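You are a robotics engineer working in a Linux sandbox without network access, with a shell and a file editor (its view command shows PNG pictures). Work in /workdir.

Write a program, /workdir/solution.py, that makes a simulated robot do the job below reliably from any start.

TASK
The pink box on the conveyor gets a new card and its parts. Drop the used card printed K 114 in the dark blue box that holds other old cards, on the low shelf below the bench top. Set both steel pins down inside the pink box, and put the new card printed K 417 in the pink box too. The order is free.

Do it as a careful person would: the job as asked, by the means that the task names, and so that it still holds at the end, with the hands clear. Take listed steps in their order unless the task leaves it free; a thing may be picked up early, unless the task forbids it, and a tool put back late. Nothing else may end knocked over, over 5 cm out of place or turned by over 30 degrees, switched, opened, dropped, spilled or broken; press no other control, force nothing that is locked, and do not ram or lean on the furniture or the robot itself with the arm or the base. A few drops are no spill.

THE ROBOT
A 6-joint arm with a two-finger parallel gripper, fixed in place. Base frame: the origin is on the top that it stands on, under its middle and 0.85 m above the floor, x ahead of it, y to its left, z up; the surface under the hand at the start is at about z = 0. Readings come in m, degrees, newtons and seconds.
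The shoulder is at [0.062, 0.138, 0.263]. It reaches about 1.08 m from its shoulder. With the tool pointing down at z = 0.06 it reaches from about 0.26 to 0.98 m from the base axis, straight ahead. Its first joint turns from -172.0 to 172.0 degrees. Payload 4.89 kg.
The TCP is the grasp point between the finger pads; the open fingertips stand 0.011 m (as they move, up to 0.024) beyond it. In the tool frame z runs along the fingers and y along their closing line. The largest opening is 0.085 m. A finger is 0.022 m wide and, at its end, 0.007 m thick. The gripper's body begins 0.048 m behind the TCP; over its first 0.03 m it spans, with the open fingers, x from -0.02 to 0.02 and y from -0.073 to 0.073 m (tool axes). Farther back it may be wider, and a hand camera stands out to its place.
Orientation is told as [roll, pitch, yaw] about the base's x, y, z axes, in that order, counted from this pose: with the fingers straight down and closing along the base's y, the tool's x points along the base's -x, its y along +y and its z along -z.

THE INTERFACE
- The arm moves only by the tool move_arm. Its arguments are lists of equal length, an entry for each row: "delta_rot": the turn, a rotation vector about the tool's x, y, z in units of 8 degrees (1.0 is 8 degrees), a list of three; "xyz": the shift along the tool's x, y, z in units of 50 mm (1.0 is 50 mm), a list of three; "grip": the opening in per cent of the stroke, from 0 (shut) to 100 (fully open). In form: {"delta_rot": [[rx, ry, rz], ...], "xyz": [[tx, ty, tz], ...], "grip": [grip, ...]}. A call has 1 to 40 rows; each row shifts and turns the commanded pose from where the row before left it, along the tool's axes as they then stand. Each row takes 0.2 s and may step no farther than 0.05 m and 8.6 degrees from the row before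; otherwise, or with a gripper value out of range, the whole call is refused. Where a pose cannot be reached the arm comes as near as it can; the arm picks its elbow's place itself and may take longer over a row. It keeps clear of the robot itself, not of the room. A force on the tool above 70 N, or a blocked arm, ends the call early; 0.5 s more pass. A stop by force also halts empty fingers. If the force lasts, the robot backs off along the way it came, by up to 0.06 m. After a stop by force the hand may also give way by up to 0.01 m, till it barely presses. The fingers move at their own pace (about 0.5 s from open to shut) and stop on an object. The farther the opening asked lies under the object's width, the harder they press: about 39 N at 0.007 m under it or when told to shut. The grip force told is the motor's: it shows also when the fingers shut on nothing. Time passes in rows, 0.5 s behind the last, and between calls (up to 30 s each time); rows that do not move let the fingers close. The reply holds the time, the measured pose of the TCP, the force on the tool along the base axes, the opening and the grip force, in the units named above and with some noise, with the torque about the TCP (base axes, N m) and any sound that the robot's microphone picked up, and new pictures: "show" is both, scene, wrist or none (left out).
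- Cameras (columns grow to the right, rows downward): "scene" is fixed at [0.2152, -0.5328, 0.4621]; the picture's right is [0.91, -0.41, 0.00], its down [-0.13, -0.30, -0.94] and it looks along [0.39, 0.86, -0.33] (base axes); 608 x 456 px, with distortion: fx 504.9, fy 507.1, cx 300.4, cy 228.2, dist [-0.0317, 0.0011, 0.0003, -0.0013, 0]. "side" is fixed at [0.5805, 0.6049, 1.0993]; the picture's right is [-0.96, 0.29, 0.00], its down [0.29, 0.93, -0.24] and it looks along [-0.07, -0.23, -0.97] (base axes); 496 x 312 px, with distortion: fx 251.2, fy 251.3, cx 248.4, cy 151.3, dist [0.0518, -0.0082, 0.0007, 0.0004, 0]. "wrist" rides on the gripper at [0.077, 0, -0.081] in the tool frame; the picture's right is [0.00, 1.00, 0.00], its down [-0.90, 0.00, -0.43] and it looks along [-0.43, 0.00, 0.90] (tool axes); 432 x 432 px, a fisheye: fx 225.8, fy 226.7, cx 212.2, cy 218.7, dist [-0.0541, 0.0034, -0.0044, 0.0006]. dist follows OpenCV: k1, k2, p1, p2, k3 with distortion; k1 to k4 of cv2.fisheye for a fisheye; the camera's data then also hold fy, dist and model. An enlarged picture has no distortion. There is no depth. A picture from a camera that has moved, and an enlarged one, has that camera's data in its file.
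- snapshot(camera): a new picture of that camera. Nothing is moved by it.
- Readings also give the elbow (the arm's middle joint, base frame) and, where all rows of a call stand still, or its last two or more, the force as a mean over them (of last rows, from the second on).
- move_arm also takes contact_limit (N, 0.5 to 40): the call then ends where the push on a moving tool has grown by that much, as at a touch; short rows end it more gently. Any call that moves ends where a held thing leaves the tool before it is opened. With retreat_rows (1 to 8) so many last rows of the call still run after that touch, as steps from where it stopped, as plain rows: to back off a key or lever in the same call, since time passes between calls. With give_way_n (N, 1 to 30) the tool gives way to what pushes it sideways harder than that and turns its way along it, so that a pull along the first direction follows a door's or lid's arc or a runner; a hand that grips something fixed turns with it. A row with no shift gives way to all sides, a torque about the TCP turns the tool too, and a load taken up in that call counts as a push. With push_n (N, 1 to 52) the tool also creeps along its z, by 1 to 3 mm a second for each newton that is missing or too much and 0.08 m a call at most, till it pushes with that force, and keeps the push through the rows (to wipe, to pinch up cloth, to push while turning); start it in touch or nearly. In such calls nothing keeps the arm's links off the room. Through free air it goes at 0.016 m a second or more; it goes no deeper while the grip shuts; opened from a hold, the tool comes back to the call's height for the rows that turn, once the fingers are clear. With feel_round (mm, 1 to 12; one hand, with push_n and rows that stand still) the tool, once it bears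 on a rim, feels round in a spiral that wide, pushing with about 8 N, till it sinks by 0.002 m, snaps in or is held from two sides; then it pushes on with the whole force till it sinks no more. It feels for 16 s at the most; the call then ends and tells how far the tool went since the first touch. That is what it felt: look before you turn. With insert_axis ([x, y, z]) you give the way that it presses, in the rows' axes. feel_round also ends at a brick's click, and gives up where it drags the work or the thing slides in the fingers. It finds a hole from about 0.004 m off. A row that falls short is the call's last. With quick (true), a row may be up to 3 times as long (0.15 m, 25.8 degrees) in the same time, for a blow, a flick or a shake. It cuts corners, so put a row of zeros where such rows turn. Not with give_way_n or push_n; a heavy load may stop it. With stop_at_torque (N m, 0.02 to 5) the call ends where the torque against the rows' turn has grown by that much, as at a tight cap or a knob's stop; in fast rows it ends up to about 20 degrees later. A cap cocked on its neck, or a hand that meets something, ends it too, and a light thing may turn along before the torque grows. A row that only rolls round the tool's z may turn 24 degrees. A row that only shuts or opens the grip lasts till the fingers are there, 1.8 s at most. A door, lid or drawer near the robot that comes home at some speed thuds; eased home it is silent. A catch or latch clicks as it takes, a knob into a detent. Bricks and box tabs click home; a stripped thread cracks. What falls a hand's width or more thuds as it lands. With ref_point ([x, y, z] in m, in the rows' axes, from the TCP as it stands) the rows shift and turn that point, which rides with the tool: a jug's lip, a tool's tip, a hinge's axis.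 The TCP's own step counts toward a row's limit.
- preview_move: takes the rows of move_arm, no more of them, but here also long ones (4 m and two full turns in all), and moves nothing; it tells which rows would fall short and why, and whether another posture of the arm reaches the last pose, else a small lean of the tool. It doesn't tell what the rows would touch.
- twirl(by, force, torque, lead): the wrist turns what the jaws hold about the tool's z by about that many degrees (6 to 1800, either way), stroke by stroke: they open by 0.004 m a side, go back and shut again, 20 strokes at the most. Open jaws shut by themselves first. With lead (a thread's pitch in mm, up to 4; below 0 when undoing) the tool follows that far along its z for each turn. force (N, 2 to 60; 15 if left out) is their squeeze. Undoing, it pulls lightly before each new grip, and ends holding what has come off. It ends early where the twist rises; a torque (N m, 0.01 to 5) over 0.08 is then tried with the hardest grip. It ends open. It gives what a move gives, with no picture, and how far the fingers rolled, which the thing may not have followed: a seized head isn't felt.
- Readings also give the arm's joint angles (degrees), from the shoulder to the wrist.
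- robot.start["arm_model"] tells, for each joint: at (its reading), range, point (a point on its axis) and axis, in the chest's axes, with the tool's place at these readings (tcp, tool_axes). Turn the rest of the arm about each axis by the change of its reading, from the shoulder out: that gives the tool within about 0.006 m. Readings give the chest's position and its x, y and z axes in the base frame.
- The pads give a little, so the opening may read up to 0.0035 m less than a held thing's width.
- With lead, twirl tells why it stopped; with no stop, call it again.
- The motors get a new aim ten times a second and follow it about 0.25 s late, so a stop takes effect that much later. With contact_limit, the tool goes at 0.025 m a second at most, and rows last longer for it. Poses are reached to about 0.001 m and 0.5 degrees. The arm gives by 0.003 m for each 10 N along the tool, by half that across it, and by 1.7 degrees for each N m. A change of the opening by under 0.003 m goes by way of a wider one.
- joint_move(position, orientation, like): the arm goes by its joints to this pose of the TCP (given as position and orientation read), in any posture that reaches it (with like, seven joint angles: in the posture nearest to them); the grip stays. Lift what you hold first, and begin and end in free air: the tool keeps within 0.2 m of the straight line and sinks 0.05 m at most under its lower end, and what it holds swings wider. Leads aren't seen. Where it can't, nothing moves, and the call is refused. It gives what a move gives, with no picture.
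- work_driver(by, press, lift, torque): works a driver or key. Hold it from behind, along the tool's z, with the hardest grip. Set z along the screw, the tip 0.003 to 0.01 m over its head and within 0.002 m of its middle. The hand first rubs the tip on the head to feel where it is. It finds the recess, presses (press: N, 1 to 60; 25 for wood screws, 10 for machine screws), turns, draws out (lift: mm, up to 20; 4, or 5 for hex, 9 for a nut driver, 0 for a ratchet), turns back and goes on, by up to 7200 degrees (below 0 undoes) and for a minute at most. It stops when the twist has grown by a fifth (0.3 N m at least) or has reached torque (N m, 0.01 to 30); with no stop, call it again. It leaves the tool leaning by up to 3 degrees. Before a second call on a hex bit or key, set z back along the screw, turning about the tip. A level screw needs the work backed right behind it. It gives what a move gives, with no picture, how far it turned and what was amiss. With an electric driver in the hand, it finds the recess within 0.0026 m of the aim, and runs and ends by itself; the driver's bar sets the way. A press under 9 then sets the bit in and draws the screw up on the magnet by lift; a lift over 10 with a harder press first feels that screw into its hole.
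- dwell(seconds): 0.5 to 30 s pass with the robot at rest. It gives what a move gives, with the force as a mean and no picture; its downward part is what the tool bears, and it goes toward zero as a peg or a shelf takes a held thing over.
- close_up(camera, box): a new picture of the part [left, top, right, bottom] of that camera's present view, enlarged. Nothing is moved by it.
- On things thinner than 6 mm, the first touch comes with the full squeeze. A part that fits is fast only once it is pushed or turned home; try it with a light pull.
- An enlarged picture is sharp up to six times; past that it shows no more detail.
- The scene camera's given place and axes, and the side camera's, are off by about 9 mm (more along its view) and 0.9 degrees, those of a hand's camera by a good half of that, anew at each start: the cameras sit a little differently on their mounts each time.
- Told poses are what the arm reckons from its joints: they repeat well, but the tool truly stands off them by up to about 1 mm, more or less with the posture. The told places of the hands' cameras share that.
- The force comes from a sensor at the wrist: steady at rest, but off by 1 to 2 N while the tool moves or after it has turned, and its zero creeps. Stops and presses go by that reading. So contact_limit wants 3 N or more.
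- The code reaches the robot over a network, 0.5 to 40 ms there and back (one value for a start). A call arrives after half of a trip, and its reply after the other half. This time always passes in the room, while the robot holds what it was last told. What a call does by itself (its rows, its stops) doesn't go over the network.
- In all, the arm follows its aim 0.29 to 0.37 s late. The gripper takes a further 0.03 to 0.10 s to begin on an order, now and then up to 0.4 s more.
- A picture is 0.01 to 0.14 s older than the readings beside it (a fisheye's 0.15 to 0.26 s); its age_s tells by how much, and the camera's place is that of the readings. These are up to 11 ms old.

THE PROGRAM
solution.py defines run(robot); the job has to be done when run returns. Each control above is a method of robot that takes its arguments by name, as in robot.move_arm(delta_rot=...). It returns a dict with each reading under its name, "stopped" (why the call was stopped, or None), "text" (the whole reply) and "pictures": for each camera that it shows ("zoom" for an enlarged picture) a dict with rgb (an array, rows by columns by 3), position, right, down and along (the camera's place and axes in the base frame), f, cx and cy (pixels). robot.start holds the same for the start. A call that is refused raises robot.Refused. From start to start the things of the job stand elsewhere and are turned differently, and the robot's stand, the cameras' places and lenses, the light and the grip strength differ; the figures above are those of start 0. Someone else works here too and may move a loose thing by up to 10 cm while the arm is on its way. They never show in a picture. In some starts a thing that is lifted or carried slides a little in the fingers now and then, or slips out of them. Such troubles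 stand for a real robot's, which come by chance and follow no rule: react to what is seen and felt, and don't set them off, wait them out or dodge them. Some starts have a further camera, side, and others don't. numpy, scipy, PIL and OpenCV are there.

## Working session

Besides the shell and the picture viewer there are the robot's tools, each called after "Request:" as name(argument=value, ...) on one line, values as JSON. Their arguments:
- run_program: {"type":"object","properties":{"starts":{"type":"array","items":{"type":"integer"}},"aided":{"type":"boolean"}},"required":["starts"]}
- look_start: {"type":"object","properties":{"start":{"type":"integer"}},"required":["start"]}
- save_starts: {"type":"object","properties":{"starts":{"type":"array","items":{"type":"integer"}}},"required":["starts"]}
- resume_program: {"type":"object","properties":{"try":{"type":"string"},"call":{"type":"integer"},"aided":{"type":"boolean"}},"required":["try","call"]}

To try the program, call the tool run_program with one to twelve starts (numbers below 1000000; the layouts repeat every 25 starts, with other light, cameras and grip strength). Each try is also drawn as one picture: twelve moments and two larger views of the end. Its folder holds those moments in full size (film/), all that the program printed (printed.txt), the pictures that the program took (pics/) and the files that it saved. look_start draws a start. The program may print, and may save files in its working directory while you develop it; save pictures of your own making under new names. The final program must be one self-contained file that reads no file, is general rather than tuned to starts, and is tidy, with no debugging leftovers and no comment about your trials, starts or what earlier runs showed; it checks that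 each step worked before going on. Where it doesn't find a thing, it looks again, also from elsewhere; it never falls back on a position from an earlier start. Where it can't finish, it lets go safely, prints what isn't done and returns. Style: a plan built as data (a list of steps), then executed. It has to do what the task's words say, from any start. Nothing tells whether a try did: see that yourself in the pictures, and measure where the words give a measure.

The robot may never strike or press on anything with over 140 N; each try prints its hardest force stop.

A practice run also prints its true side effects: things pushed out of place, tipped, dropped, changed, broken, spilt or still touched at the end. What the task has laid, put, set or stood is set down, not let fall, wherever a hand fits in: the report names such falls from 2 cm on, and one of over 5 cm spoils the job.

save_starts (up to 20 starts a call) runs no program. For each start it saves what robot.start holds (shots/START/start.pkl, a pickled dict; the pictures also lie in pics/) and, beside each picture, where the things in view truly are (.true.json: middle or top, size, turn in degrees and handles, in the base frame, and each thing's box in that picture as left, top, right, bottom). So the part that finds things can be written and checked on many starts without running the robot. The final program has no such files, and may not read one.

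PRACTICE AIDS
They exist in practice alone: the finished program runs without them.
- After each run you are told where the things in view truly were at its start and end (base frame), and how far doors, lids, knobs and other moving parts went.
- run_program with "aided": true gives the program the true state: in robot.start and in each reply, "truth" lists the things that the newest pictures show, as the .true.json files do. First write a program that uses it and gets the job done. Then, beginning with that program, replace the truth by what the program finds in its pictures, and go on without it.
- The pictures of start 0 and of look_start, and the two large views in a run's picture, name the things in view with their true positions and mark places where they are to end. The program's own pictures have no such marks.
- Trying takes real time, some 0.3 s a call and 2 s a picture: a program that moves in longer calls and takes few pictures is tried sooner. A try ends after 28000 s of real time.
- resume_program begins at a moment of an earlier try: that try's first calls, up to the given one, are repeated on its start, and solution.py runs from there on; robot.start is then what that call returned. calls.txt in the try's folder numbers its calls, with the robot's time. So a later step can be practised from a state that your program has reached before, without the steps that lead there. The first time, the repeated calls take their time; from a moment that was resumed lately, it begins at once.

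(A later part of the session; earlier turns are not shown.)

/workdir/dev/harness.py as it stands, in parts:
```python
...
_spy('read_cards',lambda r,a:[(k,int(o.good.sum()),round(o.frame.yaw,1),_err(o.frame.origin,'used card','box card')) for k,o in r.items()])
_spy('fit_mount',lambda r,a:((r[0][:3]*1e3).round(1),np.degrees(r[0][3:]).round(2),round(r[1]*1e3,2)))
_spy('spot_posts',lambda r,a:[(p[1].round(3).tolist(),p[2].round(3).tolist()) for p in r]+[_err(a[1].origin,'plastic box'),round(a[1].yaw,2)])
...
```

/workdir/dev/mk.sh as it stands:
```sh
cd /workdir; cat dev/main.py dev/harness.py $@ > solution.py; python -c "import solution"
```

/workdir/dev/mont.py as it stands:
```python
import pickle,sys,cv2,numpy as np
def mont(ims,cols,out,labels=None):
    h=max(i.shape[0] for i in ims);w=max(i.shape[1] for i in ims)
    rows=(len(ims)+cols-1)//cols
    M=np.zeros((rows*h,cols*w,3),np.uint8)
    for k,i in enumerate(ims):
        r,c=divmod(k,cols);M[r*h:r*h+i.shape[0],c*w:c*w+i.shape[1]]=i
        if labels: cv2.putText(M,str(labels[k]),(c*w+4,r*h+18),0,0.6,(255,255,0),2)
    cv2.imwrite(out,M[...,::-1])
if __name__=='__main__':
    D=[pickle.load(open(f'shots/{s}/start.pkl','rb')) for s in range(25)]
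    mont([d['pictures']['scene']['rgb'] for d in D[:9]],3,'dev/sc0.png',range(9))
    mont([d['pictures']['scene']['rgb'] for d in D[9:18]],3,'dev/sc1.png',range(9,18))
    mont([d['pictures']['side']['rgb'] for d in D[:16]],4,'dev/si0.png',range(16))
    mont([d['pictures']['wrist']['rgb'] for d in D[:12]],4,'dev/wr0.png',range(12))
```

```bash
cd /workdir && sed -n 520,900p dev/main.py
```

```text
    return np.degrees(swing), middle - 0.127 * across, middle


def unwound(pose):
    """The pose with its yaw counted as the last joint has to turn for it."""
    swing = posture(pose[None])[0][0]
    return np.r_[pose[:5], swing + wrap(pose[5] - swing)]


def arm_slack(poses):
    """How far the arm is from being stretched out, folded onto itself or leaning its elbow back on its stand."""
    swing, wrist, _ = posture(poses)
    span = np.linalg.norm(wrist - SHOULDER, axis=1)
    bend = np.clip((UPPER_ARM ** 2 + span ** 2 - FOREARM ** 2) / (2 * UPPER_ARM * span), -1, 1)
    lean = np.degrees(np.arccos((wrist[:, 2] - SHOULDER[2]) / span) - np.arccos(bend))
    return np.min([span - 0.173, 0.805 - span, np.where((swing > 5) & (swing < 110), (lean + 12) * 0.007, 1)], axis=0)


def finger_reach(opening):
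    """How far the fingertips stand beyond the TCP; they reach farther as they shut."""
    return 0.011 + 0.013 * np.sqrt(1 - (opening / OPEN) ** 2)


def finger_balls(opening):
    """The fingers as balls (x, y, z, radius) in the tool's frame."""
    tip = finger_reach(opening)
    return np.array([(x, side * (opening / 2 + y), tip - z, r) for x in (-0.006, 0.006) for side in (-1, 1)
                     for y, z, r in ((0.007, 0.009, 0.007), (0.002, 0.004, 0.005), (0.007, 0.028, 0.007))])


def walls(frame, outside, inside, depth, point):
    """A vessel under a rim as obstacles to a hand at a point: one block from outside, four thick walls from inside."""
    if beyond(frame.into(point), inside) > 0:
        return [(frame, np.r_[-outside / 2, -depth], np.r_[outside / 2, 0])]
    return [(Frame(frame.origin, frame.yaw + 90 * k), (inside[k % 2] / 2, -1, -depth), (1, 1, 0)) for k in range(4)]


def clearance(poses, obstacles, load, opening=ROUND_CARD, margin=0.01):
    """The least distance of hand, load and wrist from the obstacles at each pose, less a margin."""
    hand = np.r_[finger_balls(opening), HAND_BALLS]
    _, inner, middle = posture(poses)
    wrist = np.stack([inner, (inner + middle) / 2, middle + 0.15 * (middle - inner)], 1)
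    centres = np.concatenate([carried(poses, np.r_[hand[:, :3], load]), wrist], 1)
    radii = np.r_[hand[:, 3] + margin, np.full(len(load), 0.006), 0.066, 0.055, 0.055]
    least = np.full(len(poses), np.inf)
    for frame, low, high in obstacles:
        local = frame.into(centres)
        gaps = np.maximum(local - high, low - local)
        distance = np.linalg.norm(np.maximum(gaps, 0), axis=-1) + np.minimum(gaps.max(-1), 0)
        least = np.minimum(least, (distance - radii).min(1))
    return least


def leeway(poses, obstacles, load):
    return np.minimum(arm_slack(poses), clearance(poses, obstacles, load))


def ways_across(start, goal, height, obstacles, load, pitfalls):
    """Ways up to a height, round the robot and down to a goal: short, clear and not over pitfalls, best first."""
    share = np.linspace(0, 1, 25)
    level = np.linspace(*[at_height(pose, max(pose[2], height)) for pose in (start, goal)], len(share))
    radius = np.linspace(*[np.linalg.norm(pose[:2] - SHOULDER[:2]) for pose in (start, goal)], len(share))
    angle = np.radians(np.linspace(bearing(start), bearing(goal), len(share)))
    ways, spokes = [], np.c_[np.cos(angle), np.sin(angle)]
    for bulge in np.arange(-40, 21) * 0.01:
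        way = level.copy()
        way[:, :2] = SHOULDER[:2] + (radius + bulge * np.sin(np.pi * share))[:, None] * spokes
        clear = clearance(way, obstacles, load).min()
        if clear > 0 and arm_slack(way[1:-1]).min() > 0:
            steps = np.linalg.norm(np.diff(way[:, :3], axis=0), axis=1)
            risky = sum(beyond(frame.into(way[1:, :3]), size) < 0 for frame, size in pitfalls)
            ways.append(((steps * (1 + 3 * risky)).sum() + 50 * max(0.03 - clear, 0), np.vstack([way, goal])))
    return [way for _, way in sorted(ways, key=lambda entry: entry[0])]


def drop_cost(poses, dark, load):
    """How badly a card let go at each pose would miss the dark box's opening."""
    card = dark.into(carried(poses, load))
    excess = np.maximum(np.abs(card[..., :2]) - (DARK_INSIDE / 2 - [0.02, 0.025]), 0)
    middle = card.mean(1)
    askew = np.maximum(np.abs(wrap(poses[:, 5] - dark.yaw, 180)) - 15, 0)
    return (np.sqrt((excess ** 2).sum(2).mean(1)) + 0.03 * np.linalg.norm(middle[:, :2], axis=1)
            + 0.02 * np.abs(middle[:, 2] - 0.02) + 4e-6 * (2 * poses[:, 3] ** 2 + poses[:, 4] ** 2) + 1e-4 * askew)


def drop_poses(station, dark, obstacles, load, rng):
    """Clear poses from which the card falls into the dark box, best first, found by narrowing random search."""
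    obstacles = obstacles + [(station, (-2, CONVEYOR_EDGE, 0), (2, 0.3, 1))]
    x, y, z = station.into(dark.origin)
    found = []
    for flip in (0, 180):
        for rise, freedom in ((0.028, 0.25), (0.07, 1.0)):
            mean = np.r_[station.out([x, min(y, CONVEYOR_EDGE - 0.08), z + rise]), 0, 0, dark.yaw + flip]
            spread = np.diag([0.025, 0.015, 0.025 * freedom, 15 * freedom, 15 * freedom, 15]) ** 2
            for stage in range(16):
                poses = rng.multivariate_normal(mean, spread, 300)
                poses[:, 3:5] = np.clip(poses[:, 3:5], -28, 28)
                room = leeway(poses, obstacles, load)
                cost = drop_cost(poses, dark, load) + np.maximum(0.001 - room, 0) * (0.5 + 0.25 * stage)
                best = np.argsort(cost)[:40]
                spread = 0.3 * spread + 0.7 * (poses[best] - mean).T @ (poses[best] - mean) / len(best)
                mean = poses[best].mean(0)
            if room[best[0]] > 0 and cost[best[0]] < WORST_DROP:
                found.append((cost[best[0]], unwound(poses[best[0]])))
    return [pose for _, pose in sorted(found, key=lambda entry: entry[0])]


def ways_into_gap(station, dark, obstacles, load, rng, count=500):
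    """Ways (top, entry, drop) down between bench and conveyor and then sideways over the dark box."""
    for drop in drop_poses(station, dark, obstacles, load, rng):
        drops = np.tile(drop, (count, 1))
        entry = drops.copy()
        entry[:, :3] += np.c_[rng.normal(0, 0.12, count) * rng.random(count), rng.uniform(-0.14, 0, count),
                              rng.uniform(-0.05, 0.05, count).clip(0)] @ station.axes.T
        entry[:, 3:5] *= rng.uniform(0.2, 1.2, (count, 1))
        entry[:, 5] += rng.normal(0, 15, count)
        top = entry.copy()
        top[:, :2] += rng.normal(0, 0.05, (count, 2)) * rng.random((count, 1))
        top[:, 2] = OVER_BOXES
        top[:, 3:5] *= rng.random((count, 1))
        paths = np.concatenate([np.linspace(drops, entry, 9, axis=1), np.linspace(entry, top, 15, axis=1)], 1)
        room = leeway(paths.reshape(-1, 6), obstacles, load).reshape(count, -1)
        detour = np.linalg.norm((entry - drop) * [1, 1, 1, 0.002, 0.002, 0.002], axis=1)
        merit = np.minimum(room, 0.02).mean(1) + 5 * np.minimum(room.min(1), 0) - 0.02 * detour
        for k in np.argsort(-merit)[:3]:
            if room[k].min() > -0.002:
                yield top[k], entry[k], drop


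# ---------------------------------------------------------------- the arm

class Arm:
    """The robot's controls in terms of base-frame poses; it notices when a held thing is gone."""

    def __init__(self, robot):
        self.robot, self.reading = robot, robot.start
        self.grip, self.load, self.mount, self.losses = OPEN, NO_LOAD, np.zeros(6), []
        self.first_view = self.view_of(robot.start["pictures"]["wrist"])

    @property
    def pose(self):
        roll, pitch, yaw = self.reading["orientation"]
        joints = self.reading["joint angles"]
        wound = joints[0] - joints[-1]
        return np.r_[self.reading["position"], roll, pitch, wound + wrap(yaw - wound)]

    def rows(self, way, step, turn):
        """Rows that lead through the poses, starting and ending gently."""
        poses = np.vstack([self.pose, *way])
        legs = np.diff(poses, axis=0)
        effort = np.maximum(np.linalg.norm(legs[:, :3], axis=1) / step, np.abs(legs[:, 3:]).sum(1) / turn)
        marks = np.r_[0, np.cumsum(effort + 1e-6)]
        count = int(np.ceil(marks[-1]))
        pace = np.convolve(np.ones(count), np.ones(3 if count > 2 else 1))
        stops = np.r_[0, np.cumsum(pace)] / pace.sum() * marks[-1]
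        poses = np.column_stack([np.interp(stops, marks, column) for column in poses.T])
        axes = Rotation.from_matrix(tool_axes(poses))
        shifts = axes[:-1].inv().apply(np.diff(poses[:, :3], axis=0)) / 0.05
        return np.c_[shifts, (axes[:-1].inv() * axes[1:]).as_rotvec(degrees=True) / 8]

    def orders(self, rows):
        return {"xyz": rows[:, :3].tolist(), "delta_rot": rows[:, 3:].tolist(),
                "grip": [min(100.0, 100 * self.grip / OPEN)] * len(rows)}

    def can_go(self, *way):
        coarseness = max(1.0, len(self.rows(way, 0.04, 10)) / 36)
        rows = self.rows(way, 0.04 * coarseness, 10 * coarseness)
        return "fall short" not in self.robot.preview_move(**self.orders(rows))["text"]

    def go(self, *way, feel=None, step=0.045):
        """Move through the poses. With feel (N) it goes slowly, ends at a touch and tells whether there was one."""
        step, turn = (min(step, 0.03), 6) if len(self.load) else (step, 8)
        options = {"contact_limit": feel} if feel else {}
        rows = np.r_[self.rows(way, step, turn), np.zeros((2, 6))]
        for first in range(0, len(rows), 40):
            self.reading = self.robot.move_arm(**self.orders(rows[first:first + 40]), **options)
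            if self.reading["stopped"]:
                break
        self.check_load()
        stopped = self.reading["stopped"]
        if stopped and "left the tool" in stopped:
            nearest = np.linalg.norm(np.array(way)[:, :3] - self.pose[:3], axis=1).argmin()
            return self.go(*way[nearest:], feel=feel)
        if stopped and not feel:
            raise Trouble(f"the arm was {stopped}")
        if not stopped and np.linalg.norm(self.pose[:3] - way[-1][:3]) > 0.008:
            raise Trouble("the arm fell short of its aim")
        return bool(stopped)

    def set_grip(self, grip):
        self.grip = grip
        self.reading = self.robot.move_arm(**self.orders(np.zeros((3, 6))))

    def take(self, grip, load):
        self.set_grip(grip)
        self.load = load

    def let_go(self, slack=0.012):
        self.load = NO_LOAD
        self.set_grip((self.grip or self.reading["grip_width"]) + slack)

    def check_load(self):
        if len(self.load) and (self.reading["grip_force"] < 1.0 or self.reading["grip_width"] < 0.003):
            self.load = NO_LOAD
            self.losses.append(self.pose[:3])
            raise Lost("the fingers are empty")

    def view_of(self, picture):
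        return View(picture, self.pose, self.reading["grip_width"], self.mount)

    def look(self):
        return self.view_of(self.robot.snapshot(camera="wrist")["pictures"]["wrist"])

    def look_closely(self, points):
        """An enlarged picture of the part of the wrist camera's view that holds the points."""
        self.reading = self.robot.dwell(seconds=0.5)
        camera = self.first_view.remounted(self.mount)
        in_tool = (np.reshape(points, (-1, 3)) - self.pose[:3]) @ tool_axes(self.pose)
        rays = (carried(camera.pose[None], in_tool)[0] - camera.eye) @ camera.axes
        x, y, _ = (rays / np.maximum(rays[:, 2:], 0.01)).clip(-1.4, 1.4).T
        corners = np.array([(a, b, 1) for a in (x.min(), x.max()) for b in (y.min(), y.max())])
        pixels = camera.project(camera.eye + corners @ camera.axes.T, widest=np.pi)
        box = [int(edge) for edge in np.sort(pixels, axis=0)[1:3].ravel().clip(0, len(camera.rgb) - 1)]
        return self.view_of(self.robot.close_up(camera="wrist", box=box)["pictures"]["zoom"])


# ---------------------------------------------------------------- the job

class Job:
    """What has been found so far, and the steps of the plan."""

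    def __init__(self, robot):
        self.robot, self.arm = robot, Arm(robot)
        self.station = self.pink = self.dark = self.bin = self.tray = None
        self.pink_view = self.bench_view = self.dark_view = self.taken_at = None
        self.cards, self.posts, self.pitfalls = {}, [], []
        self.way_views, self.pins_tried, self.pins_set = [], [], []
        self.rng = np.random.default_rng(0)

    # Getting about

    def obstacles(self):
        boxes = [(Frame([0, 0, 0]), *BASE_PLATE)] + self.posts
        if self.station:
            boxes += [(self.station, *corners) for corners in FURNITURE.values()]
        return boxes + [(frame, np.r_[-size / 2, -BOX_DEPTH], np.r_[size / 2, 0])
                        for frame, size in ((self.pink, PINK), (self.dark, DARK)) if frame]

    def try_travel(self, goal, *onward):
        """Go to the goal, provided that it and the poses that are to follow it are in reach."""
        arm = self.arm
        height = OVER_BOXES if self.posts else OVER_POSTS
        pitfalls = self.pitfalls if arm.load is PIN_LOAD else []
        for way in ways_across(arm.pose, goal, height, self.obstacles(), arm.load, pitfalls)[:9:4]:
            if arm.can_go(*way, *onward):
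                arm.go(*way)
                return True
        return False

    def travel(self, goal, *onward):
        if not self.try_travel(goal, *onward):
            raise OutOfReach(f"no clear way to {goal[:3].round(2)}")

    def place_camera(self, eye, yaw, roll=0.0, pitch=0.0):
        """Bring the wrist camera to a point, or as near beside it as the arm can."""
        pose = np.r_[eye, roll, pitch, yaw]
        pose[:3] -= tool_axes(pose) @ HAND_CAMERA
        shifts = sorted(grid(0.24, 0.03).reshape(-1, 3), key=np.linalg.norm)
        poses = pose + np.c_[shifts, np.zeros((len(shifts), 3))]
        poses = poses[leeway(poses, self.obstacles(), self.arm.load) > 0.015]
        if not any(self.try_travel(unwound(pose)) for pose in poses[:12:3]):
            raise OutOfReach(f"the camera cannot be brought to {np.round(eye, 2)}")

    def look_down_on(self, frame, size, height):
        """An enlarged picture of a level rectangle from above it."""
        self.place_camera(frame.out([-0.02, 0, height]), frame.yaw)
        return self.arm.look_closely(frame.out(edge_points(size)[0]))

    def view_over(self, point):
        self.place_camera(at_height(point, OVER_POSTS - HAND_CAMERA[2]), self.station.yaw)
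        return self.arm.look()

    def bench_views(self):
        """Pictures from high over one part of the bench after another."""
        for x in (0.45, 0.7, 0.15, -0.45):
            with suppress(OutOfReach):
                yield self.view_over(self.station.out([x, BENCH_EDGE + 0.11, 0]))

    def withdraw(self):
        """Put back what the hand still holds, and lift the hand clear."""
        arm = self.arm
        if arm.pose[2] < OVER_BOXES - 0.01:
            arm.go(at_height(arm.pose, OVER_BOXES), feel=15)
        if len(arm.load):
            came_back = self.try_travel(at_height(self.taken_at, self.taken_at[2] + 0.03))
            arm.go(self.taken_at if came_back else at_height(arm.pose, 0.02), feel=4)
            arm.let_go()
            arm.go(at_height(arm.pose, OVER_BOXES))

    # The pink box

    def pink_in(self, view):
        points = grid(0.42, 0.003) + at_height(view.eye, PINK_RIM)
        visible = view.past_hand(points, self.arm.load) | is_pink(view.sample(points)[0])
        share, box = match_box(view, is_pink, PINK, points, visible)
        return share, Frame(box.origin, outward(box.yaw + 90, box.origin) - 90)

    def anchor_station(self):
        box = trace(self.pink_view.remounted(self.arm.mount), self.pink, PINK, redness, (0.02, 0.008), 0.002).frame
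        self.pink = Frame(at_height(box.origin, PINK_RIM), box.yaw)
        self.station = Frame(at_height(box.origin, 0), box.yaw)

    def find_pink_box(self):
        pictures = self.robot.start["pictures"]
        hints = [bearing(place) for camera in ("side", "wrist", "scene") if camera in pictures
                 for place in pink_hints(View(pictures[camera]))]
        for direction in hints + [0, 50, 100, -50, -100]:
            place, yaw = SHOULDER + 0.62 * about_z(direction)[:, 0], direction - 90
            for _ in range(3):
                self.place_camera(at_height(place, OVER_POSTS - HAND_CAMERA[2]), yaw)
                view = self.arm.look()
                share, box = self.pink_in(view)
                if share > 0.35 and np.linalg.norm((box.origin - view.eye)[:2]) < 0.06:
                    self.pink, self.pink_view = box, view
                    return self.anchor_station()
                if share < 0.1:
                    break
                place, yaw = box.origin, box.yaw
        raise Trouble("no pink box is to be seen")

    def look_over_pink_box(self):
        """Look down into the pink box, following it if it has been moved."""
        for _ in range(3):
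            self.place_camera(at_height(self.pink.origin, 0.45), self.pink.yaw)
            view = self.arm.look()
            share, box = self.pink_in(view)
            if share > 0.15 and np.linalg.norm(box.origin - self.pink.origin) < 0.015:
                return view
            if share > 0.3:
                self.pink = box
        raise Trouble("the pink box is no longer where it was")

    def in_pink_box(self, point):
        return beyond(self.pink.into(point), PINK_INSIDE) < 0 and point[2] < PINK_RIM / 2

    # The cards

    def find_cards(self):
        for view in self.bench_views():
            cards = spot_cards(view, view.eye, 0.36, np.arange(0, 0.2, 0.03), least=0.6)
            if cards:
                pair = [card for card in cards[:2] if np.linalg.norm(card.origin - cards[0].origin) < 0.2]
                middle = Frame(np.mean([card.origin for card in pair], 0), outward(pair[0].yaw, pair[0].origin))
                self.bench_view, self.posts = view, spot_posts(view, self.station)
                return self.calibrate_on_cards(middle)
        raise Trouble("no card is to be seen on the bench")

    def calibrate_on_cards(self, middle):
        """Read the cards from four sides, which also shows how the camera sits on its mount."""
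        sightings = []
        sides = ((-0.03, 0.24, 70, 0), (-0.11, 0.22, 0, 25), (0.11, 0.22, 0, -25), (0.03, 0.24, -70, 0))
        for aside, height, yaw, roll in sides:
            self.place_camera(middle.out([-0.02, aside, height]), middle.yaw + yaw, roll)
            view = self.arm.look_closely(middle.out(edge_points(np.array([0.27, 0.21]))[0]))
            sightings.append(read_cards(view, middle.origin))
        if not all(sightings):
            raise Trouble("the cards cannot be read from all sides")
        mount, cards, error = fit_mount(sightings)
        if error > 0.001:
            raise Trouble("the views of the cards do not agree")
        self.arm.mount, self.cards = mount, cards
        self.anchor_station()
        self.posts = spot_posts(self.bench_view.remounted(mount), self.station)
        between_cards = Frame(np.mean([card.origin for card in cards.values()], 0), self.station.yaw)
        self.bin = Frame(between_cards.out(BIN_FROM_CARDS), self.station.yaw)
        gap = Frame(self.station.out([np.mean(GAP_ENDS), (BENCH_EDGE + CONVEYOR_EDGE) / 2, 0]), self.station.yaw)
        gap_size = np.array([np.ptp(GAP_ENDS), CONVEYOR_EDGE - BENCH_EDGE])
        self.pitfalls = [(gap, gap_size + 0.2), (self.bin, BIN + 0.06)]

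    def grip_on_card(self, card, lead):
        """The pose that grips a card by its long edges, as nearly lead behind its middle as the arm allows."""
```

```bash
cd /workdir && sed -n 900,1260p dev/main.py
```

```text
        """The pose that grips a card by its long edges, as nearly lead behind its middle as the arm allows."""
        yaw = outward(card.yaw, card.origin)
        for lead in np.arange(lead, -0.026, -0.005):
            pose = unwound(np.r_[Frame(card.origin, yaw).out([-lead, 0, 0.004]), 0, 0, yaw])
            if arm_slack(pose[None])[0] > 0:
                return pose, lead
        raise Trouble("the card lies out of reach")

    def cards_near(self, card):
        """Read the cards round a place from close above it."""
        card = Frame(card.origin, outward(card.yaw, card.origin))
        view = self.look_down_on(card, CARD + 0.06, max(0.2, 0.3 - card.origin[2]))
        return {number: outline.frame for number, outline in read_cards(view, card.origin).items()}

    def card_hints(self, number):
        """Where a card may lie: where it was last seen, round where the hand lost something, or on the bench."""
        if number in self.cards:
            yield self.cards[number]
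        for view in chain(map(self.view_over, self.arm.losses[-1:]), self.bench_views()):
            yield from spot_cards(view, view.eye, 0.36, np.arange(0, 0.2, 0.03), least=0.55)[:3]

    def locate_card(self, number):
        for hint in self.card_hints(number):
            seen = self.cards_near(hint)
            if number in seen:
                self.cards[number] = seen[number]
                return seen[number]
        raise Trouble(f"card {number} is nowhere to be seen")

    def pick_card(self, number, lead):
        arm = self.arm
        arm.grip = ROUND_CARD
        pose, lead = self.grip_on_card(self.cards[number], lead)
        self.travel(at_height(pose, max(pose[2] + 0.03, PINK_RIM)))
        arm.go(pose, feel=4)
        self.taken_at = arm.pose
        arm.take(ON_CARD, card_load(lead))
        arm.go(at_height(pose, arm.pose[2] + 0.05))

    def lay_card(self, number, spot):
        arm = self.arm
        if self.in_pink_box(self.locate_card(number).origin):
            return
        self.pick_card(number, 0.0)
        self.look_over_pink_box()
        place = Frame(self.pink.out([*spot, -BOX_DEPTH]), self.pink.yaw)
        pose = unwound(np.r_[place.out([arm.load[:, 0].mean(), 0, 0.008]), 0, 0, place.yaw])
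        self.travel(at_height(pose, FLOOR + 0.04))
        with suppress(Lost):
            arm.go(pose, feel=3.5)
        arm.let_go()
        self.cards[number] = place
        if not self.in_pink_box(self.locate_card(number).origin):
            raise Trouble(f"card {number} does not lie in the pink box")

    # The dark box

    def through_gap(self, view, points):
        """Which of the points under the bench top the camera sees between bench and conveyor."""
        eye, local = self.station.into(view.eye), self.station.into(points)
        at_beam = eye[1] + (local[..., 1] - eye[1]) * (eye[2] + 0.08) / (eye[2] - local[..., 2])
        return (at_beam < CONVEYOR_EDGE) & (at_beam > BENCH_EDGE - 0.02) & view.past_hand(points, self.arm.load)

    def dark_in(self, view):
        points = grid(0.4, 0.003) + self.station.out([0, CONVEYOR_EDGE - 0.1, DARK_RIM])
        return match_box(view, is_dark_blue, DARK, points, self.through_gap(view, points))

    def holds_cards(self, view, box):
        local = grid(0.3, 0.003)
        points = box.out(local - [0, 0, BOX_DEPTH])
        rgb, seen = view.sample(points)
        floor = seen & self.through_gap(view, points) & (beyond(local, DARK_INSIDE) < -0.02)
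        return (floor & ~is_dark_blue(rgb)).sum() > 0.3 * floor.sum()

    def find_dark_box(self):
        for x in (0.05, 0.2, -0.1, -0.25):
            eye = self.station.out([x, CONVEYOR_EDGE - 0.12, OVER_BOXES + 0.1])
            self.place_camera(eye, self.station.yaw + 90, pitch=10)
            view = self.arm.look()
            share, box = self.dark_in(view)
            if share > 0.2 and self.holds_cards(view, box):
                self.dark, self.dark_view = box, self.arm.look_closely(box.out(edge_points(DARK + 0.2)[0]))
                return
        raise Trouble("no dark blue box with cards is to be seen on the low shelf")

    def change_at_dark_box(self, view, step=0.002):
        """The areas inside and outside the dark box that look different from when it was found."""
        local = grid(0.24, step)
        points = self.dark.out(local)
        change = difference(self.dark_view, view, points, self.through_gap(view, points))
        inside = (change > 0.08) & (beyond(local, DARK_INSIDE) < 0)
        outside = (cv2.GaussianBlur(np.float32(change > 0.12), (0, 0), 4) > 0.4) & (beyond(local, DARK) > -0.005)
        return inside.sum() * step ** 2, outside.sum() * step ** 2

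    def drop_card(self, number):
        arm = self.arm
        self.find_dark_box()
        self.locate_card(number)
        self.pick_card(number, 0.025)
        for top, entry, drop in ways_into_gap(self.station, self.dark, self.obstacles(), arm.load, self.rng):
            if self.try_travel(top, entry, drop):
                break
        else:
            raise Trouble("no clear way to the dark box")
        brink = entry + (top - entry) * (0.06 - entry[2]) / (top[2] - entry[2])
        arm.go(brink)
        try:
            arm.go(entry, drop, feel=6)
            reached, planned = drop_cost(np.array([arm.pose, drop]), self.dark, arm.load)
            if reached > planned + 0.008:
                raise Trouble("the hand touched something on its way to the dark box")
            arm.let_go(0.01)
        finally:
            arm.go(*([entry] if arm.pose[2] < entry[2] + 0.01 else []), brink, top)
        arm.grip = OPEN
        self.travel(self.dark_view.pose)
        inside, outside = self.change_at_dark_box(arm.look_closely(self.dark.out(edge_points(DARK + 0.2)[0])))
        if inside < 0.02 * CARD.prod() or outside > 0.2 * CARD.prod():
            raise Trouble(f"card {number} is not seen to have fallen into the dark box")
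        del self.cards[number]

    # The pins

    def tray_in(self, view, half):
        points = grid(half, 0.003) + at_height(view.eye, TRAY_RIM)
        return match_box(view, is_red, TRAY, points, view.past_hand(points))

    def find_tray(self):
        share, self.tray = self.tray_in(self.bench_view.remounted(self.arm.mount), 0.6)
        views = self.bench_views()
        while share < 0.3:
            view = next(views, None)
            if view is None:
                raise Trouble("no red tray is to be seen on the bench")
            share, self.tray = self.tray_in(view, 0.6)

    def survey_way(self):
        """Take pictures from the pink box to the tray, against which a pin that falls on the way will show."""
        self.arm.grip = OPEN
        self.way_views = [self.view_over(point) for point in np.linspace(self.pink.origin, self.tray.origin, 3)]

    def pins_in_tray(self):
        for _ in range(3):
            expected = self.tray.origin
            self.place_camera(at_height(expected, OVER_BOXES + 0.085), outward(self.tray.yaw, expected, 90))
            share, self.tray = self.tray_in(self.arm.look(), 0.36)
            if share < 0.4:
                self.find_tray()
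            elif np.linalg.norm(self.tray.origin - expected) < 0.04:
                view = self.arm.look_closely(self.tray.out(edge_points(TRAY + 0.03)[0]))
                rim = trace(view, self.tray, TRAY, redness, (0.008, 0.003), 0.0007).frame
                self.tray = Frame(view.on_level(view.project(rim.origin), TRAY_RIM)[0], rim.yaw)
                return spot_pins(view, Frame(at_height(rim.origin, FLOOR), rim.yaw), TRAY / 2 - 0.01, least=0.2)
        raise Trouble("the red tray cannot be made out from near")

    def floor_under(self, point):
        """The level frame on which a pin at this point rests."""
        boxed = min(beyond(self.tray.into(point), TRAY), beyond(self.pink.into(point), PINK_INSIDE)) < 0
        on_rollers = self.station.into(point)[1] > RAIL[1][1]
        return Frame(at_height(point, FLOOR if boxed else BETWEEN_ROLLERS * on_rollers), self.station.yaw)

    def over_gap(self, point):
        x, y, _ = self.station.into(point)
        return GAP_ENDS[0] < x < GAP_ENDS[1] and BENCH_EDGE < y < CONVEYOR_EDGE

    def pins_near(self, point, half, least):
        """The pins round a point, but for those already set down."""
        place = self.floor_under(point)
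        pins = spot_pins(self.look_down_on(place, np.full(2, 2 * half + 0.07), 0.32), place, half, least)
        return [pin for pin in pins if not count_near(pin, self.pins_set)]

    def changed_places(self):
        """Where the way from the tray to the pink box looks different from before, the plainest change first."""
        changes, known = [], [pin.middle for pin in self.pins_set]
        for before in reversed(self.way_views):
            self.travel(before.pose)
            changes += spot_changes(before, self.arm.look())
        for _, place in sorted(changes, key=lambda entry: -entry[0]):
            is_new = all(np.linalg.norm((place - other)[:2]) > 0.025 for other in known)
            if is_new and beyond(self.tray.into(place), TRAY) > 0 and not self.over_gap(place):
                known.append(place)
                yield place

    def pin_sightings(self):
        """What looks like a pin: in the tray, then where something has changed, then round where one was last."""
        def seen_from_above(places, half=0.03, least=0.2):
            for place in places:
                with suppress(OutOfReach):
                    yield from self.pins_near(place, half, least)[:1]

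        in_tray = self.pins_in_tray()
        yield from (pin for pin in in_tray if pin.heading is None)
        yield from seen_from_above(pin.middle for pin in in_tray[:2])
        yield from seen_from_above(islice(self.changed_places(), 6))
        tiles = (point + shift for point in [self.tray.origin, *self.arm.losses[-1:]]
                 for shift in sorted(grid(0.18, 0.18).reshape(-1, 3), key=np.linalg.norm) @ self.station.axes.T)
        yield from seen_from_above(pin.middle for pin in seen_from_above(tiles, 0.1, 0.33))

    def find_pin(self):
        """The first plain sighting of a pin, or else the best; each earlier try at a place makes it more doubtful."""
        found = []
        for pin in self.pin_sightings():
            found.append((pin.likeness - 0.02 * count_near(pin, self.pins_tried), pin))
            if found[-1][0] > 0.26:
                break
        if not found:
            raise Trouble("no pin is to be seen")
        return max(found, key=lambda entry: entry[0])[1]

    def walls_round(self, point):
        vessels = [(self.tray, TRAY, TRAY - 0.007, TRAY_RIM),
                   (self.bin, BIN - 0.015, BIN - 0.02, self.bin.origin[2]), (self.bin, BIN, BIN - 0.02, 0.05),
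                   (self.pink, PINK - 0.02, PINK_INSIDE, PINK_RIM), (self.pink, PINK, PINK_INSIDE, 0.05)]
        return [(self.station, *RAIL)] + [wall for vessel in vessels for wall in walls(*vessel, point)]

    def grips_on(self, pin):
        """Grips (pose, width, opening) that clear a pin and the walls near it, one from each side; the best first."""
        lying, obstacles, grips = pin.heading is not None, self.walls_round(pin.middle), []
        in_groove = lying and pin.middle[2] < FLOOR and abs(wrap(pin.heading - self.station.yaw - 90, 180)) < 20
        choices = (product((0, -0.006, 0.006), (0, -0.004, 0.004), (0, -15, 15, -30, 30), (0, -12, 12)) if lying
                   else product([0], [0], (0, -15, -25), [0]))
        shift, aside, pitch, twist = np.array(list(choices)).T
        variety = 30 * min(count_near(pin, self.pins_tried), 2)
        for turn, spare in product((0, 90, 180, 270), (0.02, 0.011) if lying else [0.02]):
            side = Frame(pin.middle, turn + (pin.heading if lying else self.tray.yaw))
            width = PIN_LENGTH if lying and turn % 180 else SHAFT
            ahead = shift + lying * (FLANGE_LENGTH * np.cos(np.radians(turn)) + 0.004 * np.tan(np.radians(pitch)))
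            places = side.out(np.c_[ahead, aside, np.full(len(shift), 0.004 if lying else 0.018)])
            poses = np.c_[places, 0 * pitch, pitch, side.yaw + twist]
            off_walls = clearance(backed_off(poses, 0.013), obstacles, NO_LOAD, width + spare, 0.001)
            risk = np.exp(-off_walls / 0.003) + np.exp((abs(aside) - spare / 2) / 0.003)
            cost = (abs(wrap(side.yaw - bearing(pin.middle))) / 2 + 5e3 * abs(shift) + 4 * abs(pitch) + 3 * abs(twist)
                    + 300 * risk + 80 * (in_groove == (width == SHAFT)) + self.rng.uniform(0, variety))
            usable = (off_walls > (0 if lying else -0.005)) & (leeway(poses, self.posts, NO_LOAD) > 0)
            usable &= arm_slack(np.array([at_height(pose, OVER_BOXES) for pose in poses])) > 0
            grips += [(cost[k], turn, poses[k], width, width + spare) for k in np.flatnonzero(usable)]
        by_side = {}
        for _, turn, pose, width, opening in sorted(grips, key=lambda entry: entry[0]):
            by_side.setdefault(turn, (unwound(pose), width, opening))
        return list(by_side.values())

    def roll_clear(self, pin):
        """Roll a lying pin toward its roomier side under the shut fingertips."""
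        arm, obstacles = self.arm, self.walls_round(pin.middle)
        top = Frame(pin.middle + [0, 0, SHAFT / 2 + finger_reach(SHUT)], pin.heading)
        yaw = outward(pin.heading + 90, pin.middle)
        poses = np.array([unwound(np.r_[top.out([FLANGE_LENGTH / 2, y, 0]), 0, 0, yaw]) for y in (0.02, -0.02)])
        start, stroke = poses.mean(0), poses[clearance(poses, obstacles, NO_LOAD, SHUT, 0).argmax()] - poses.mean(0)
        start += 0.1 * stroke
        arm.grip = SHUT
        self.travel(at_height(start, OVER_BOXES - 0.05), start)
        arm.go(backed_off(start, -0.008), feel=4)
        pressing = backed_off(arm.pose, -0.0015)
        arm.go(pressing, pressing + 0.75 * stroke, backed_off(pressing + stroke, 0.006), step=0.004)
        arm.go(at_height(arm.pose, OVER_BOXES))

    def pick_pin(self):
        arm = self.arm
        arm.grip = OPEN
        pin = self.find_pin()
        grips = self.grips_on(pin)
        self.pins_tried.append(pin)
        for pose, width, opening in grips:
            arm.grip = opening
            above = at_height(backed_off(pose, 0.15), OVER_BOXES - 0.05)
            if not self.try_travel(above, pose):
                continue
            arm.go(backed_off(pose, 0.015), feel=4)
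            if arm.pose[2] < pose[2] + 0.023:
                arm.set_grip(width + 0.004)
                arm.go(pose, feel=4)
                self.taken_at = arm.pose
                arm.take(SHUT, PIN_LOAD)
                return arm.go(above)
            arm.go(above)
        if pin.heading is not None:
            self.roll_clear(pin)
        raise Trouble("the fingers do not get round the pin")

    def free_spot(self, view, spots):
        """The spot round which most of the pink box's floor is bare."""
        patches = [self.pink.out(grid((0.03, 0.045), 0.002) + [*spot, -BOX_DEPTH]) for spot in spots]
        return spots[np.argmax([is_pink(view.sample(patch)[0]).mean().round(2) for patch in patches])]

    def set_pin(self, spots):
        arm = self.arm
        self.pick_pin()
        place = self.pink.out([*self.free_spot(self.look_over_pink_box(), spots), 0])
        upright = self.taken_at[2] > 0.04
        pose = unwound(np.r_[place, 0, upright * self.taken_at[4], self.pink.yaw])
        self.travel(at_height(pose, FLOOR + PIN_LENGTH + 0.04))
        if not arm.go(at_height(pose, FLOOR + 0.012), feel=4):
            raise Trouble("the pin did not meet the box's floor")
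        arm.let_go(0.018)
        pins = self.pins_near(place, 0.04, 0.22)
        if not pins:
            arm.losses.append(place)
            raise Trouble("the pin is not seen where it was set down")
        self.pins_set.append(min(pins, key=lambda pin: np.linalg.norm((pin.middle - place)[:2])))

    def check_pink_box(self, number, count):
        floor = Frame(at_height(self.pink.origin, FLOOR), self.pink.yaw)
        view = self.look_down_on(floor, PINK_INSIDE, 0.4)
        if number not in read_cards(view, floor.origin):
            raise Trouble(f"card {number} is not seen in the pink box")
        pins = spot_pins(view, floor, PINK_INSIDE / 2 - 0.01, least=0.22)
        if sum(count_near(pin, self.pins_set) for pin in pins) < count:
            raise Trouble(f"fewer than {count} pins are seen in the pink box")


Step = namedtuple("Step", "name action arguments needs")

CARD_SPOT = (0.0, 0.07)
PIN_SPOTS = [(0.045, -0.015), (0.045, -0.08), (0.0, -0.015), (0.0, -0.08)]
PLAN = [
    Step("find the pink box", Job.find_pink_box, (), ()),
    Step("find and read the cards", Job.find_cards, (), ("find the pink box",)),
    Step("drop the used card in the dark blue box", Job.drop_card, (USED_CARD,), ("find and read the cards",)),
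    Step("lay the new card in the pink box", Job.lay_card, (NEW_CARD, CARD_SPOT), ("find and read the cards",)),
    Step("find the tray of pins", Job.find_tray, (), ("find and read the cards",)),
    Step("survey the pins' way", Job.survey_way, (), ("find the tray of pins",)),
    Step("set the first pin in the pink box", Job.set_pin, (PIN_SPOTS,), ("find the tray of pins",)),
    Step("set the second pin in the pink box", Job.set_pin, (PIN_SPOTS,), ("find the tray of pins",)),
    Step("check the pink box", Job.check_pink_box, (NEW_CARD, 2), ("find and read the cards",)),
    Step("lift the hand clear", Job.withdraw, (), ()),
]
ATTEMPTS = 6


def carry_out(job, step):
    """Try a step a few times, lifting the hand clear after each failure; tell whether it worked."""
    for _ in range(ATTEMPTS):
        try:
            step.action(job, *step.arguments)
            return True
        except (Trouble, job.robot.Refused) as trouble:
            print(f"{step.name}: {trouble}")
        try:
            job.withdraw()
        except (Trouble, job.robot.Refused) as trouble:
            print(f"withdraw: {trouble}")
    return False


def run(robot):
    job, done = Job(robot), set()
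    for step in PLAN:
        if done.issuperset(step.needs) and carry_out(job, step):
            done.add(step.name)
    left = [step.name for step in PLAN if step.name not in done]
    print("Not done: " + "; ".join(left) if left else "All steps are done.")
```

```bash
cd /workdir && sed -i "s/round(r\[1\]\*1e3,2)))/round(r[2]*1e3,2)))/" dev/harness.py && grep -n "fit_mount" dev/harness.py && sh dev/mk.sh dev/x1.py && cat dev/sm.sh dev/l2.py
```

```text
39:_spy('fit_mount',lambda r,a:((r[0][:3]*1e3).round(1),np.degrees(r[0][3:]).round(2),round(r[2]*1e3,2)))
for d in runs/$1; do echo ${d##*start} $(grep drop_poses $d/out.txt | sed -E 's/.*drop_poses \[\(([0-9.]+), (\[[^]]*\]), (\[[^]]*\]).*/\1 \3/' | tr -d ' ') prev $(grep -c preview $d/out.txt) pins $(grep spot_pins $d/out.txt | grep -oE '\(0\.[0-9]+' | tr -d '(' | sort | head -1) z $(grep take $d/out.txt | sed -E 's/.*\[[^,]*,[^,]*,([^,]*),.*/\1/'); done
import sys,pickle,numpy as np,cv2
sys.path.insert(0,'/workdir/dev')
from main import *
from mont import mont
def L(run): return pickle.load(open(f'/workdir/runs/{run}/log.pkl','rb'))
def VW(e): return View(e[1],e[2],e[3],e[4])
def show(log,idx,out,cols=4,size=400):
    ims=[];lab=[]
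    for i in idx:
        im=log[i][1]['rgb'];k=size/max(im.shape[:2]);ims.append(cv2.resize(im,None,fx=k,fy=k,interpolation=cv2.INTER_AREA));lab.append(f'{i} {log[i][0]} {log[i][6]}')
    mont(ims,cols,out,lab)
if __name__=='__main__':
    log=L(sys.argv[1]); idx=[int(a) for a in sys.argv[4:]] or range(len(log))
    show(log,idx,'/tmp/a.png',int(sys.argv[2]),int(sys.argv[3]))
    print([(i,e[0],e[6],e[1]['rgb'].shape[0]) for i,e in enumerate(log)])
```

Request:
run_program(starts=[104,128,130], aided=true)

```text
start 104: the program ran to its end; ended at 641 s after 359 calls; force stops 0; side effects: none; picture: runs/026_start104/film.png
truly, at the start (base frame, m): used card middle [0.245, -0.57, 0.125], turned -90.0 degrees; small plastic box middle [0.364, -0.152, -0.223], turned -171.0 degrees; steel pin middle [0.089, -0.768, 0.027], turned -43.0 degrees; plastic box middle [0.7, -0.1, 0.074], turned -90.0 degrees; steel pin middle [0.086, -0.818, 0.027], turned -38.0 degrees; box card middle [0.33, -0.57, 0.125], turned -90.0 degrees; right card clip middle [0.612, -0.245, 0.06], turned to -0.0 degrees (shut 0.0, open 12.0)
truly, at the end (base frame, m): used card middle [0.361, -0.158, -0.292], turned -80.0 degrees; small plastic box middle [0.364, -0.152, -0.223], turned -171.0 degrees; steel pin middle [0.685, -0.145, 0.027], turned -44.0 degrees; plastic box middle [0.7, -0.1, 0.074], turned -90.0 degrees; steel pin middle [0.627, -0.145, 0.017], turned -80.0 degrees; box card middle [0.771, -0.099, 0.004], turned -90.0 degrees; right card clip middle [0.612, -0.245, 0.06], turned to -0.0 degrees (shut 0.0, open 12.0); conveyor roller middle [0.705, -0.239, -0.025], turned to 0.0 degrees (shut 0.0, open 360.0); conveyor roller middle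 [0.705, -0.295, -0.025], turned to 0.0 degrees (shut 0.0, open 360.0); conveyor roller middle [0.705, -0.351, -0.025], turned to 0.0 degrees (shut 0.0, open 360.0); clamp jaw middle [1.007, -0.041, 0.068], slid to 0.0 (shut 0.0, open 0.04); conveyor roller middle [0.705, -0.405, -0.025], turned to -4.3 degrees (shut 0.0, open 360.0); conveyor roller middle [0.705, 0.097, -0.025], turned to 0.0 degrees (shut 0.0, open 360.0)
truly, parts that move: right card clip turns from 0 (shut) to 12 (open) degrees: -0 at the start, -0 to -0 on the way, -0 at the end; conveyor roller turns from 0 (shut) to 360 (open) degrees: 0 at the start, 0 to 0 on the way, 0 at the end; conveyor roller turns from 0 (shut) to 360 (open) degrees: 0 at the start, 0 to 0 on the way, 0 at the end; conveyor roller turns from 0 (shut) to 360 (open) degrees: 0 at the start, 0 to 0 on the way, 0 at the end; conveyor roller turns from 0 (shut) to 360 (open) degrees: 0 at the start, 0 to 0 on the way, 0 at the end; conveyor roller turns from 0 (shut) to 360 (open) degrees: 0 at the start, 0 to 0 on the way, 0 at the end; conveyor roller turns from 0 (shut) to 360 (open) degrees: 0 at the start, 0 to 0 on the way, 0 at the end; conveyor roller turns from 0 (shut) to 360 (open) degrees: 0 at the start, 0 to 0 on the way, 0 at the end
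set the second pin in the pink box: the fingers do not get round the pin
set the second pin in the pink box: the fingers do not get round the pin

start 128: the program crashed; ended at 367 s after 216 calls; force stops 0; side effects: pin is still touched; pin was dropped, not set down; steel pin was let fall 14 cm into its place; picture: runs/026_start128/film.png
truly, at the start (base frame, m): used card middle [0.647, -0.3, 0.125], turned -45.0 degrees; small plastic box middle [0.512, 0.047, -0.223], turned -179.0 degrees; steel pin middle [0.659, -0.568, 0.027], turned 2.0 degrees; plastic box middle [0.636, 0.354, 0.074], turned -45.0 degrees; steel pin middle [0.693, -0.606, 0.027], turned 7.0 degrees; box card middle [0.707, -0.24, 0.125], turned -45.0 degrees; parts bin middle [0.662, -0.273, 0.063], turned -45.0 degrees
truly, at the end (base frame, m): used card middle [0.506, 0.044, -0.292], turned 90.0 degrees; small plastic box middle [0.512, 0.047, -0.223], turned -179.0 degrees; steel pin middle [0.658, 0.312, 0.027], turned 0.0 degrees; plastic box middle [0.636, 0.354, 0.074], turned -45.0 degrees; steel pin middle [0.72, -0.578, 0.17], turned -125.0 degrees; box card middle [0.686, 0.402, 0.004], turned -45.0 degrees; parts tray middle [0.712, -0.59, 0.018], turned -44.0 degrees; marker pen middle [0.821, -0.7, 0.009], turned 43.0 degrees; rubber stamp middle [0.902, -0.618, 0.039], turned 35.0 degrees; ink pad middle [0.893, -0.532, 0.006], turned -45.0 degrees; parts bin middle [0.662, -0.273, 0.063], turned -45.0 degrees
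truly, parts that move: right card clip turns from 0 (shut) to 12 (open) degrees: -0 at the start, -0 to -0 on the way, -0 at the end; conveyor roller turns from 0 (shut) to 360 (open) degrees: 0 at the start, 0 to 0 on the way, 0 at the end; conveyor roller turns from 0 (shut) to 360 (open) degrees: 0 at the start, 0 to 0 on the way, 0 at the end; conveyor roller turns from 0 (shut) to 360 (open) degrees: 0 at the start, 0 to 0 on the way, 0 at the end; conveyor roller turns from 0 (shut) to 360 (open) degrees: 0 at the start, 0 to 0 on the way, 0 at the end; conveyor roller turns from 0 (shut) to 360 (open) degrees: 0 at the start, 0 to 0 on the way, 0 at the end; conveyor roller turns from 0 (shut) to 360 (open) degrees: 0 at the start, 0 to 0 on the way, 0 at the end; conveyor roller turns from 0 (shut) to 360 (open) degrees: 0 at the start, 0 to 0 on the way, 0 at the end
pick: the fingers are empty
Traceback (most recent call last):
  File "solution.py", line 1307, in run
    try: _run(_Proxy(robot))
         ~~~~^^^^^^^^^^^^^^^
  File "solution.py", line 1342, in _run
    job.withdraw()
    ~~~~~~~~~~~~^^
  File "solution.py", line 812, in withdraw
    arm.go(at_height(arm.pose, OVER_BOXES), feel=15)
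    ~~~~~~^^^^^^^^^^^^^^^^^^^^^^^^^^^^^^^^^^^^^^^^^^
  File "solution.py", line 1296, in _go
    return _tt(self,*way,**k)
  File "solution.py", line 706, in go
    raise Trouble("the arm fell short of its aim")
<run_path>.Trouble: the arm fell short of its aim

start 130: the program ran to its end; ended at 549 s after 331 calls; force stops 0; side effects: none; picture: runs/026_start130/film.png
truly, at the start (base frame, m): used card middle [0.67, 0.245, 0.125], turned 0.0 degrees; small plastic box middle [0.334, 0.418, -0.223], turned 23.0 degrees; steel pin middle [0.868, 0.163, 0.027], turned 47.0 degrees; plastic box middle [0.2, 0.7, 0.074], turned 0.0 degrees; steel pin middle [0.918, 0.16, 0.027], turned 52.0 degrees; box card middle [0.67, 0.33, 0.125], turned 0.0 degrees; right card clip middle [0.345, 0.612, 0.06], turned to -0.0 degrees (shut 0.0, open 12.0)
truly, at the end (base frame, m): used card middle [0.306, 0.403, -0.292], turned 116.0 degrees; small plastic box middle [0.334, 0.418, -0.223], turned 23.0 degrees; steel pin middle [0.768, 0.321, 0.013], turned 77.0 degrees; plastic box middle [0.2, 0.7, 0.074], turned 0.0 degrees; steel pin middle [0.244, 0.683, 0.027], turned -41.0 degrees; box card middle [0.199, 0.767, 0.004], turned 1.0 degrees; parts bin middle [0.657, 0.274, 0.063], turned 1.0 degrees; parts tray middle [0.892, 0.182, 0.018], turned 0.0 degrees; ink pad middle [1.008, 0.354, 0.006], turned 0.0 degrees; rubber stamp middle [1.075, 0.299, 0.039], turned 80.0 degrees; marker pen middle [1.075, 0.184, 0.009], turned 88.0 degrees; conveyor roller middle [0.745, 0.705, -0.025], turned to 0.0 degrees (shut 0.0, open 360.0)
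truly, parts that move: right card clip turns from 0 (shut) to 12 (open) degrees: -0 at the start, -0 to -0 on the way, -0 at the end; conveyor roller turns from 0 (shut) to 360 (open) degrees: 0 at the start, 0 to 0 on the way, 0 at the end; conveyor roller turns from 0 (shut) to 360 (open) degrees: 0 at the start, 0 to 0 on the way, 0 at the end; conveyor roller turns from 0 (shut) to 360 (open) degrees: 0 at the start, 0 to 0 on the way, 0 at the end; conveyor roller turns from 0 (shut) to 360 (open) degrees: 0 at the start, 0 to 0 on the way, 0 at the end; conveyor roller turns from 0 (shut) to 360 (open) degrees: 0 at the start, 0 to 0 on the way, 0 at the end; conveyor roller turns from 0 (shut) to 360 (open) degrees: 0 at the start, 0 to 0 on the way, 0 at the end; conveyor roller turns from 0 (shut) to 360 (open) degrees: 0 at the start, 0 to 0 on the way, 0 at the end
slip 92 [0.6505, 0.4933, 0.297] 0.0 22.8
set the first pin in the pink box: the fingers are empty
pick: the fingers are empty
slip 252 [0.8007, 0.3165, 0.19] 0.0 21.8
pick: the fingers do not get round the pin
pick: the fingers do not get round the pin
```

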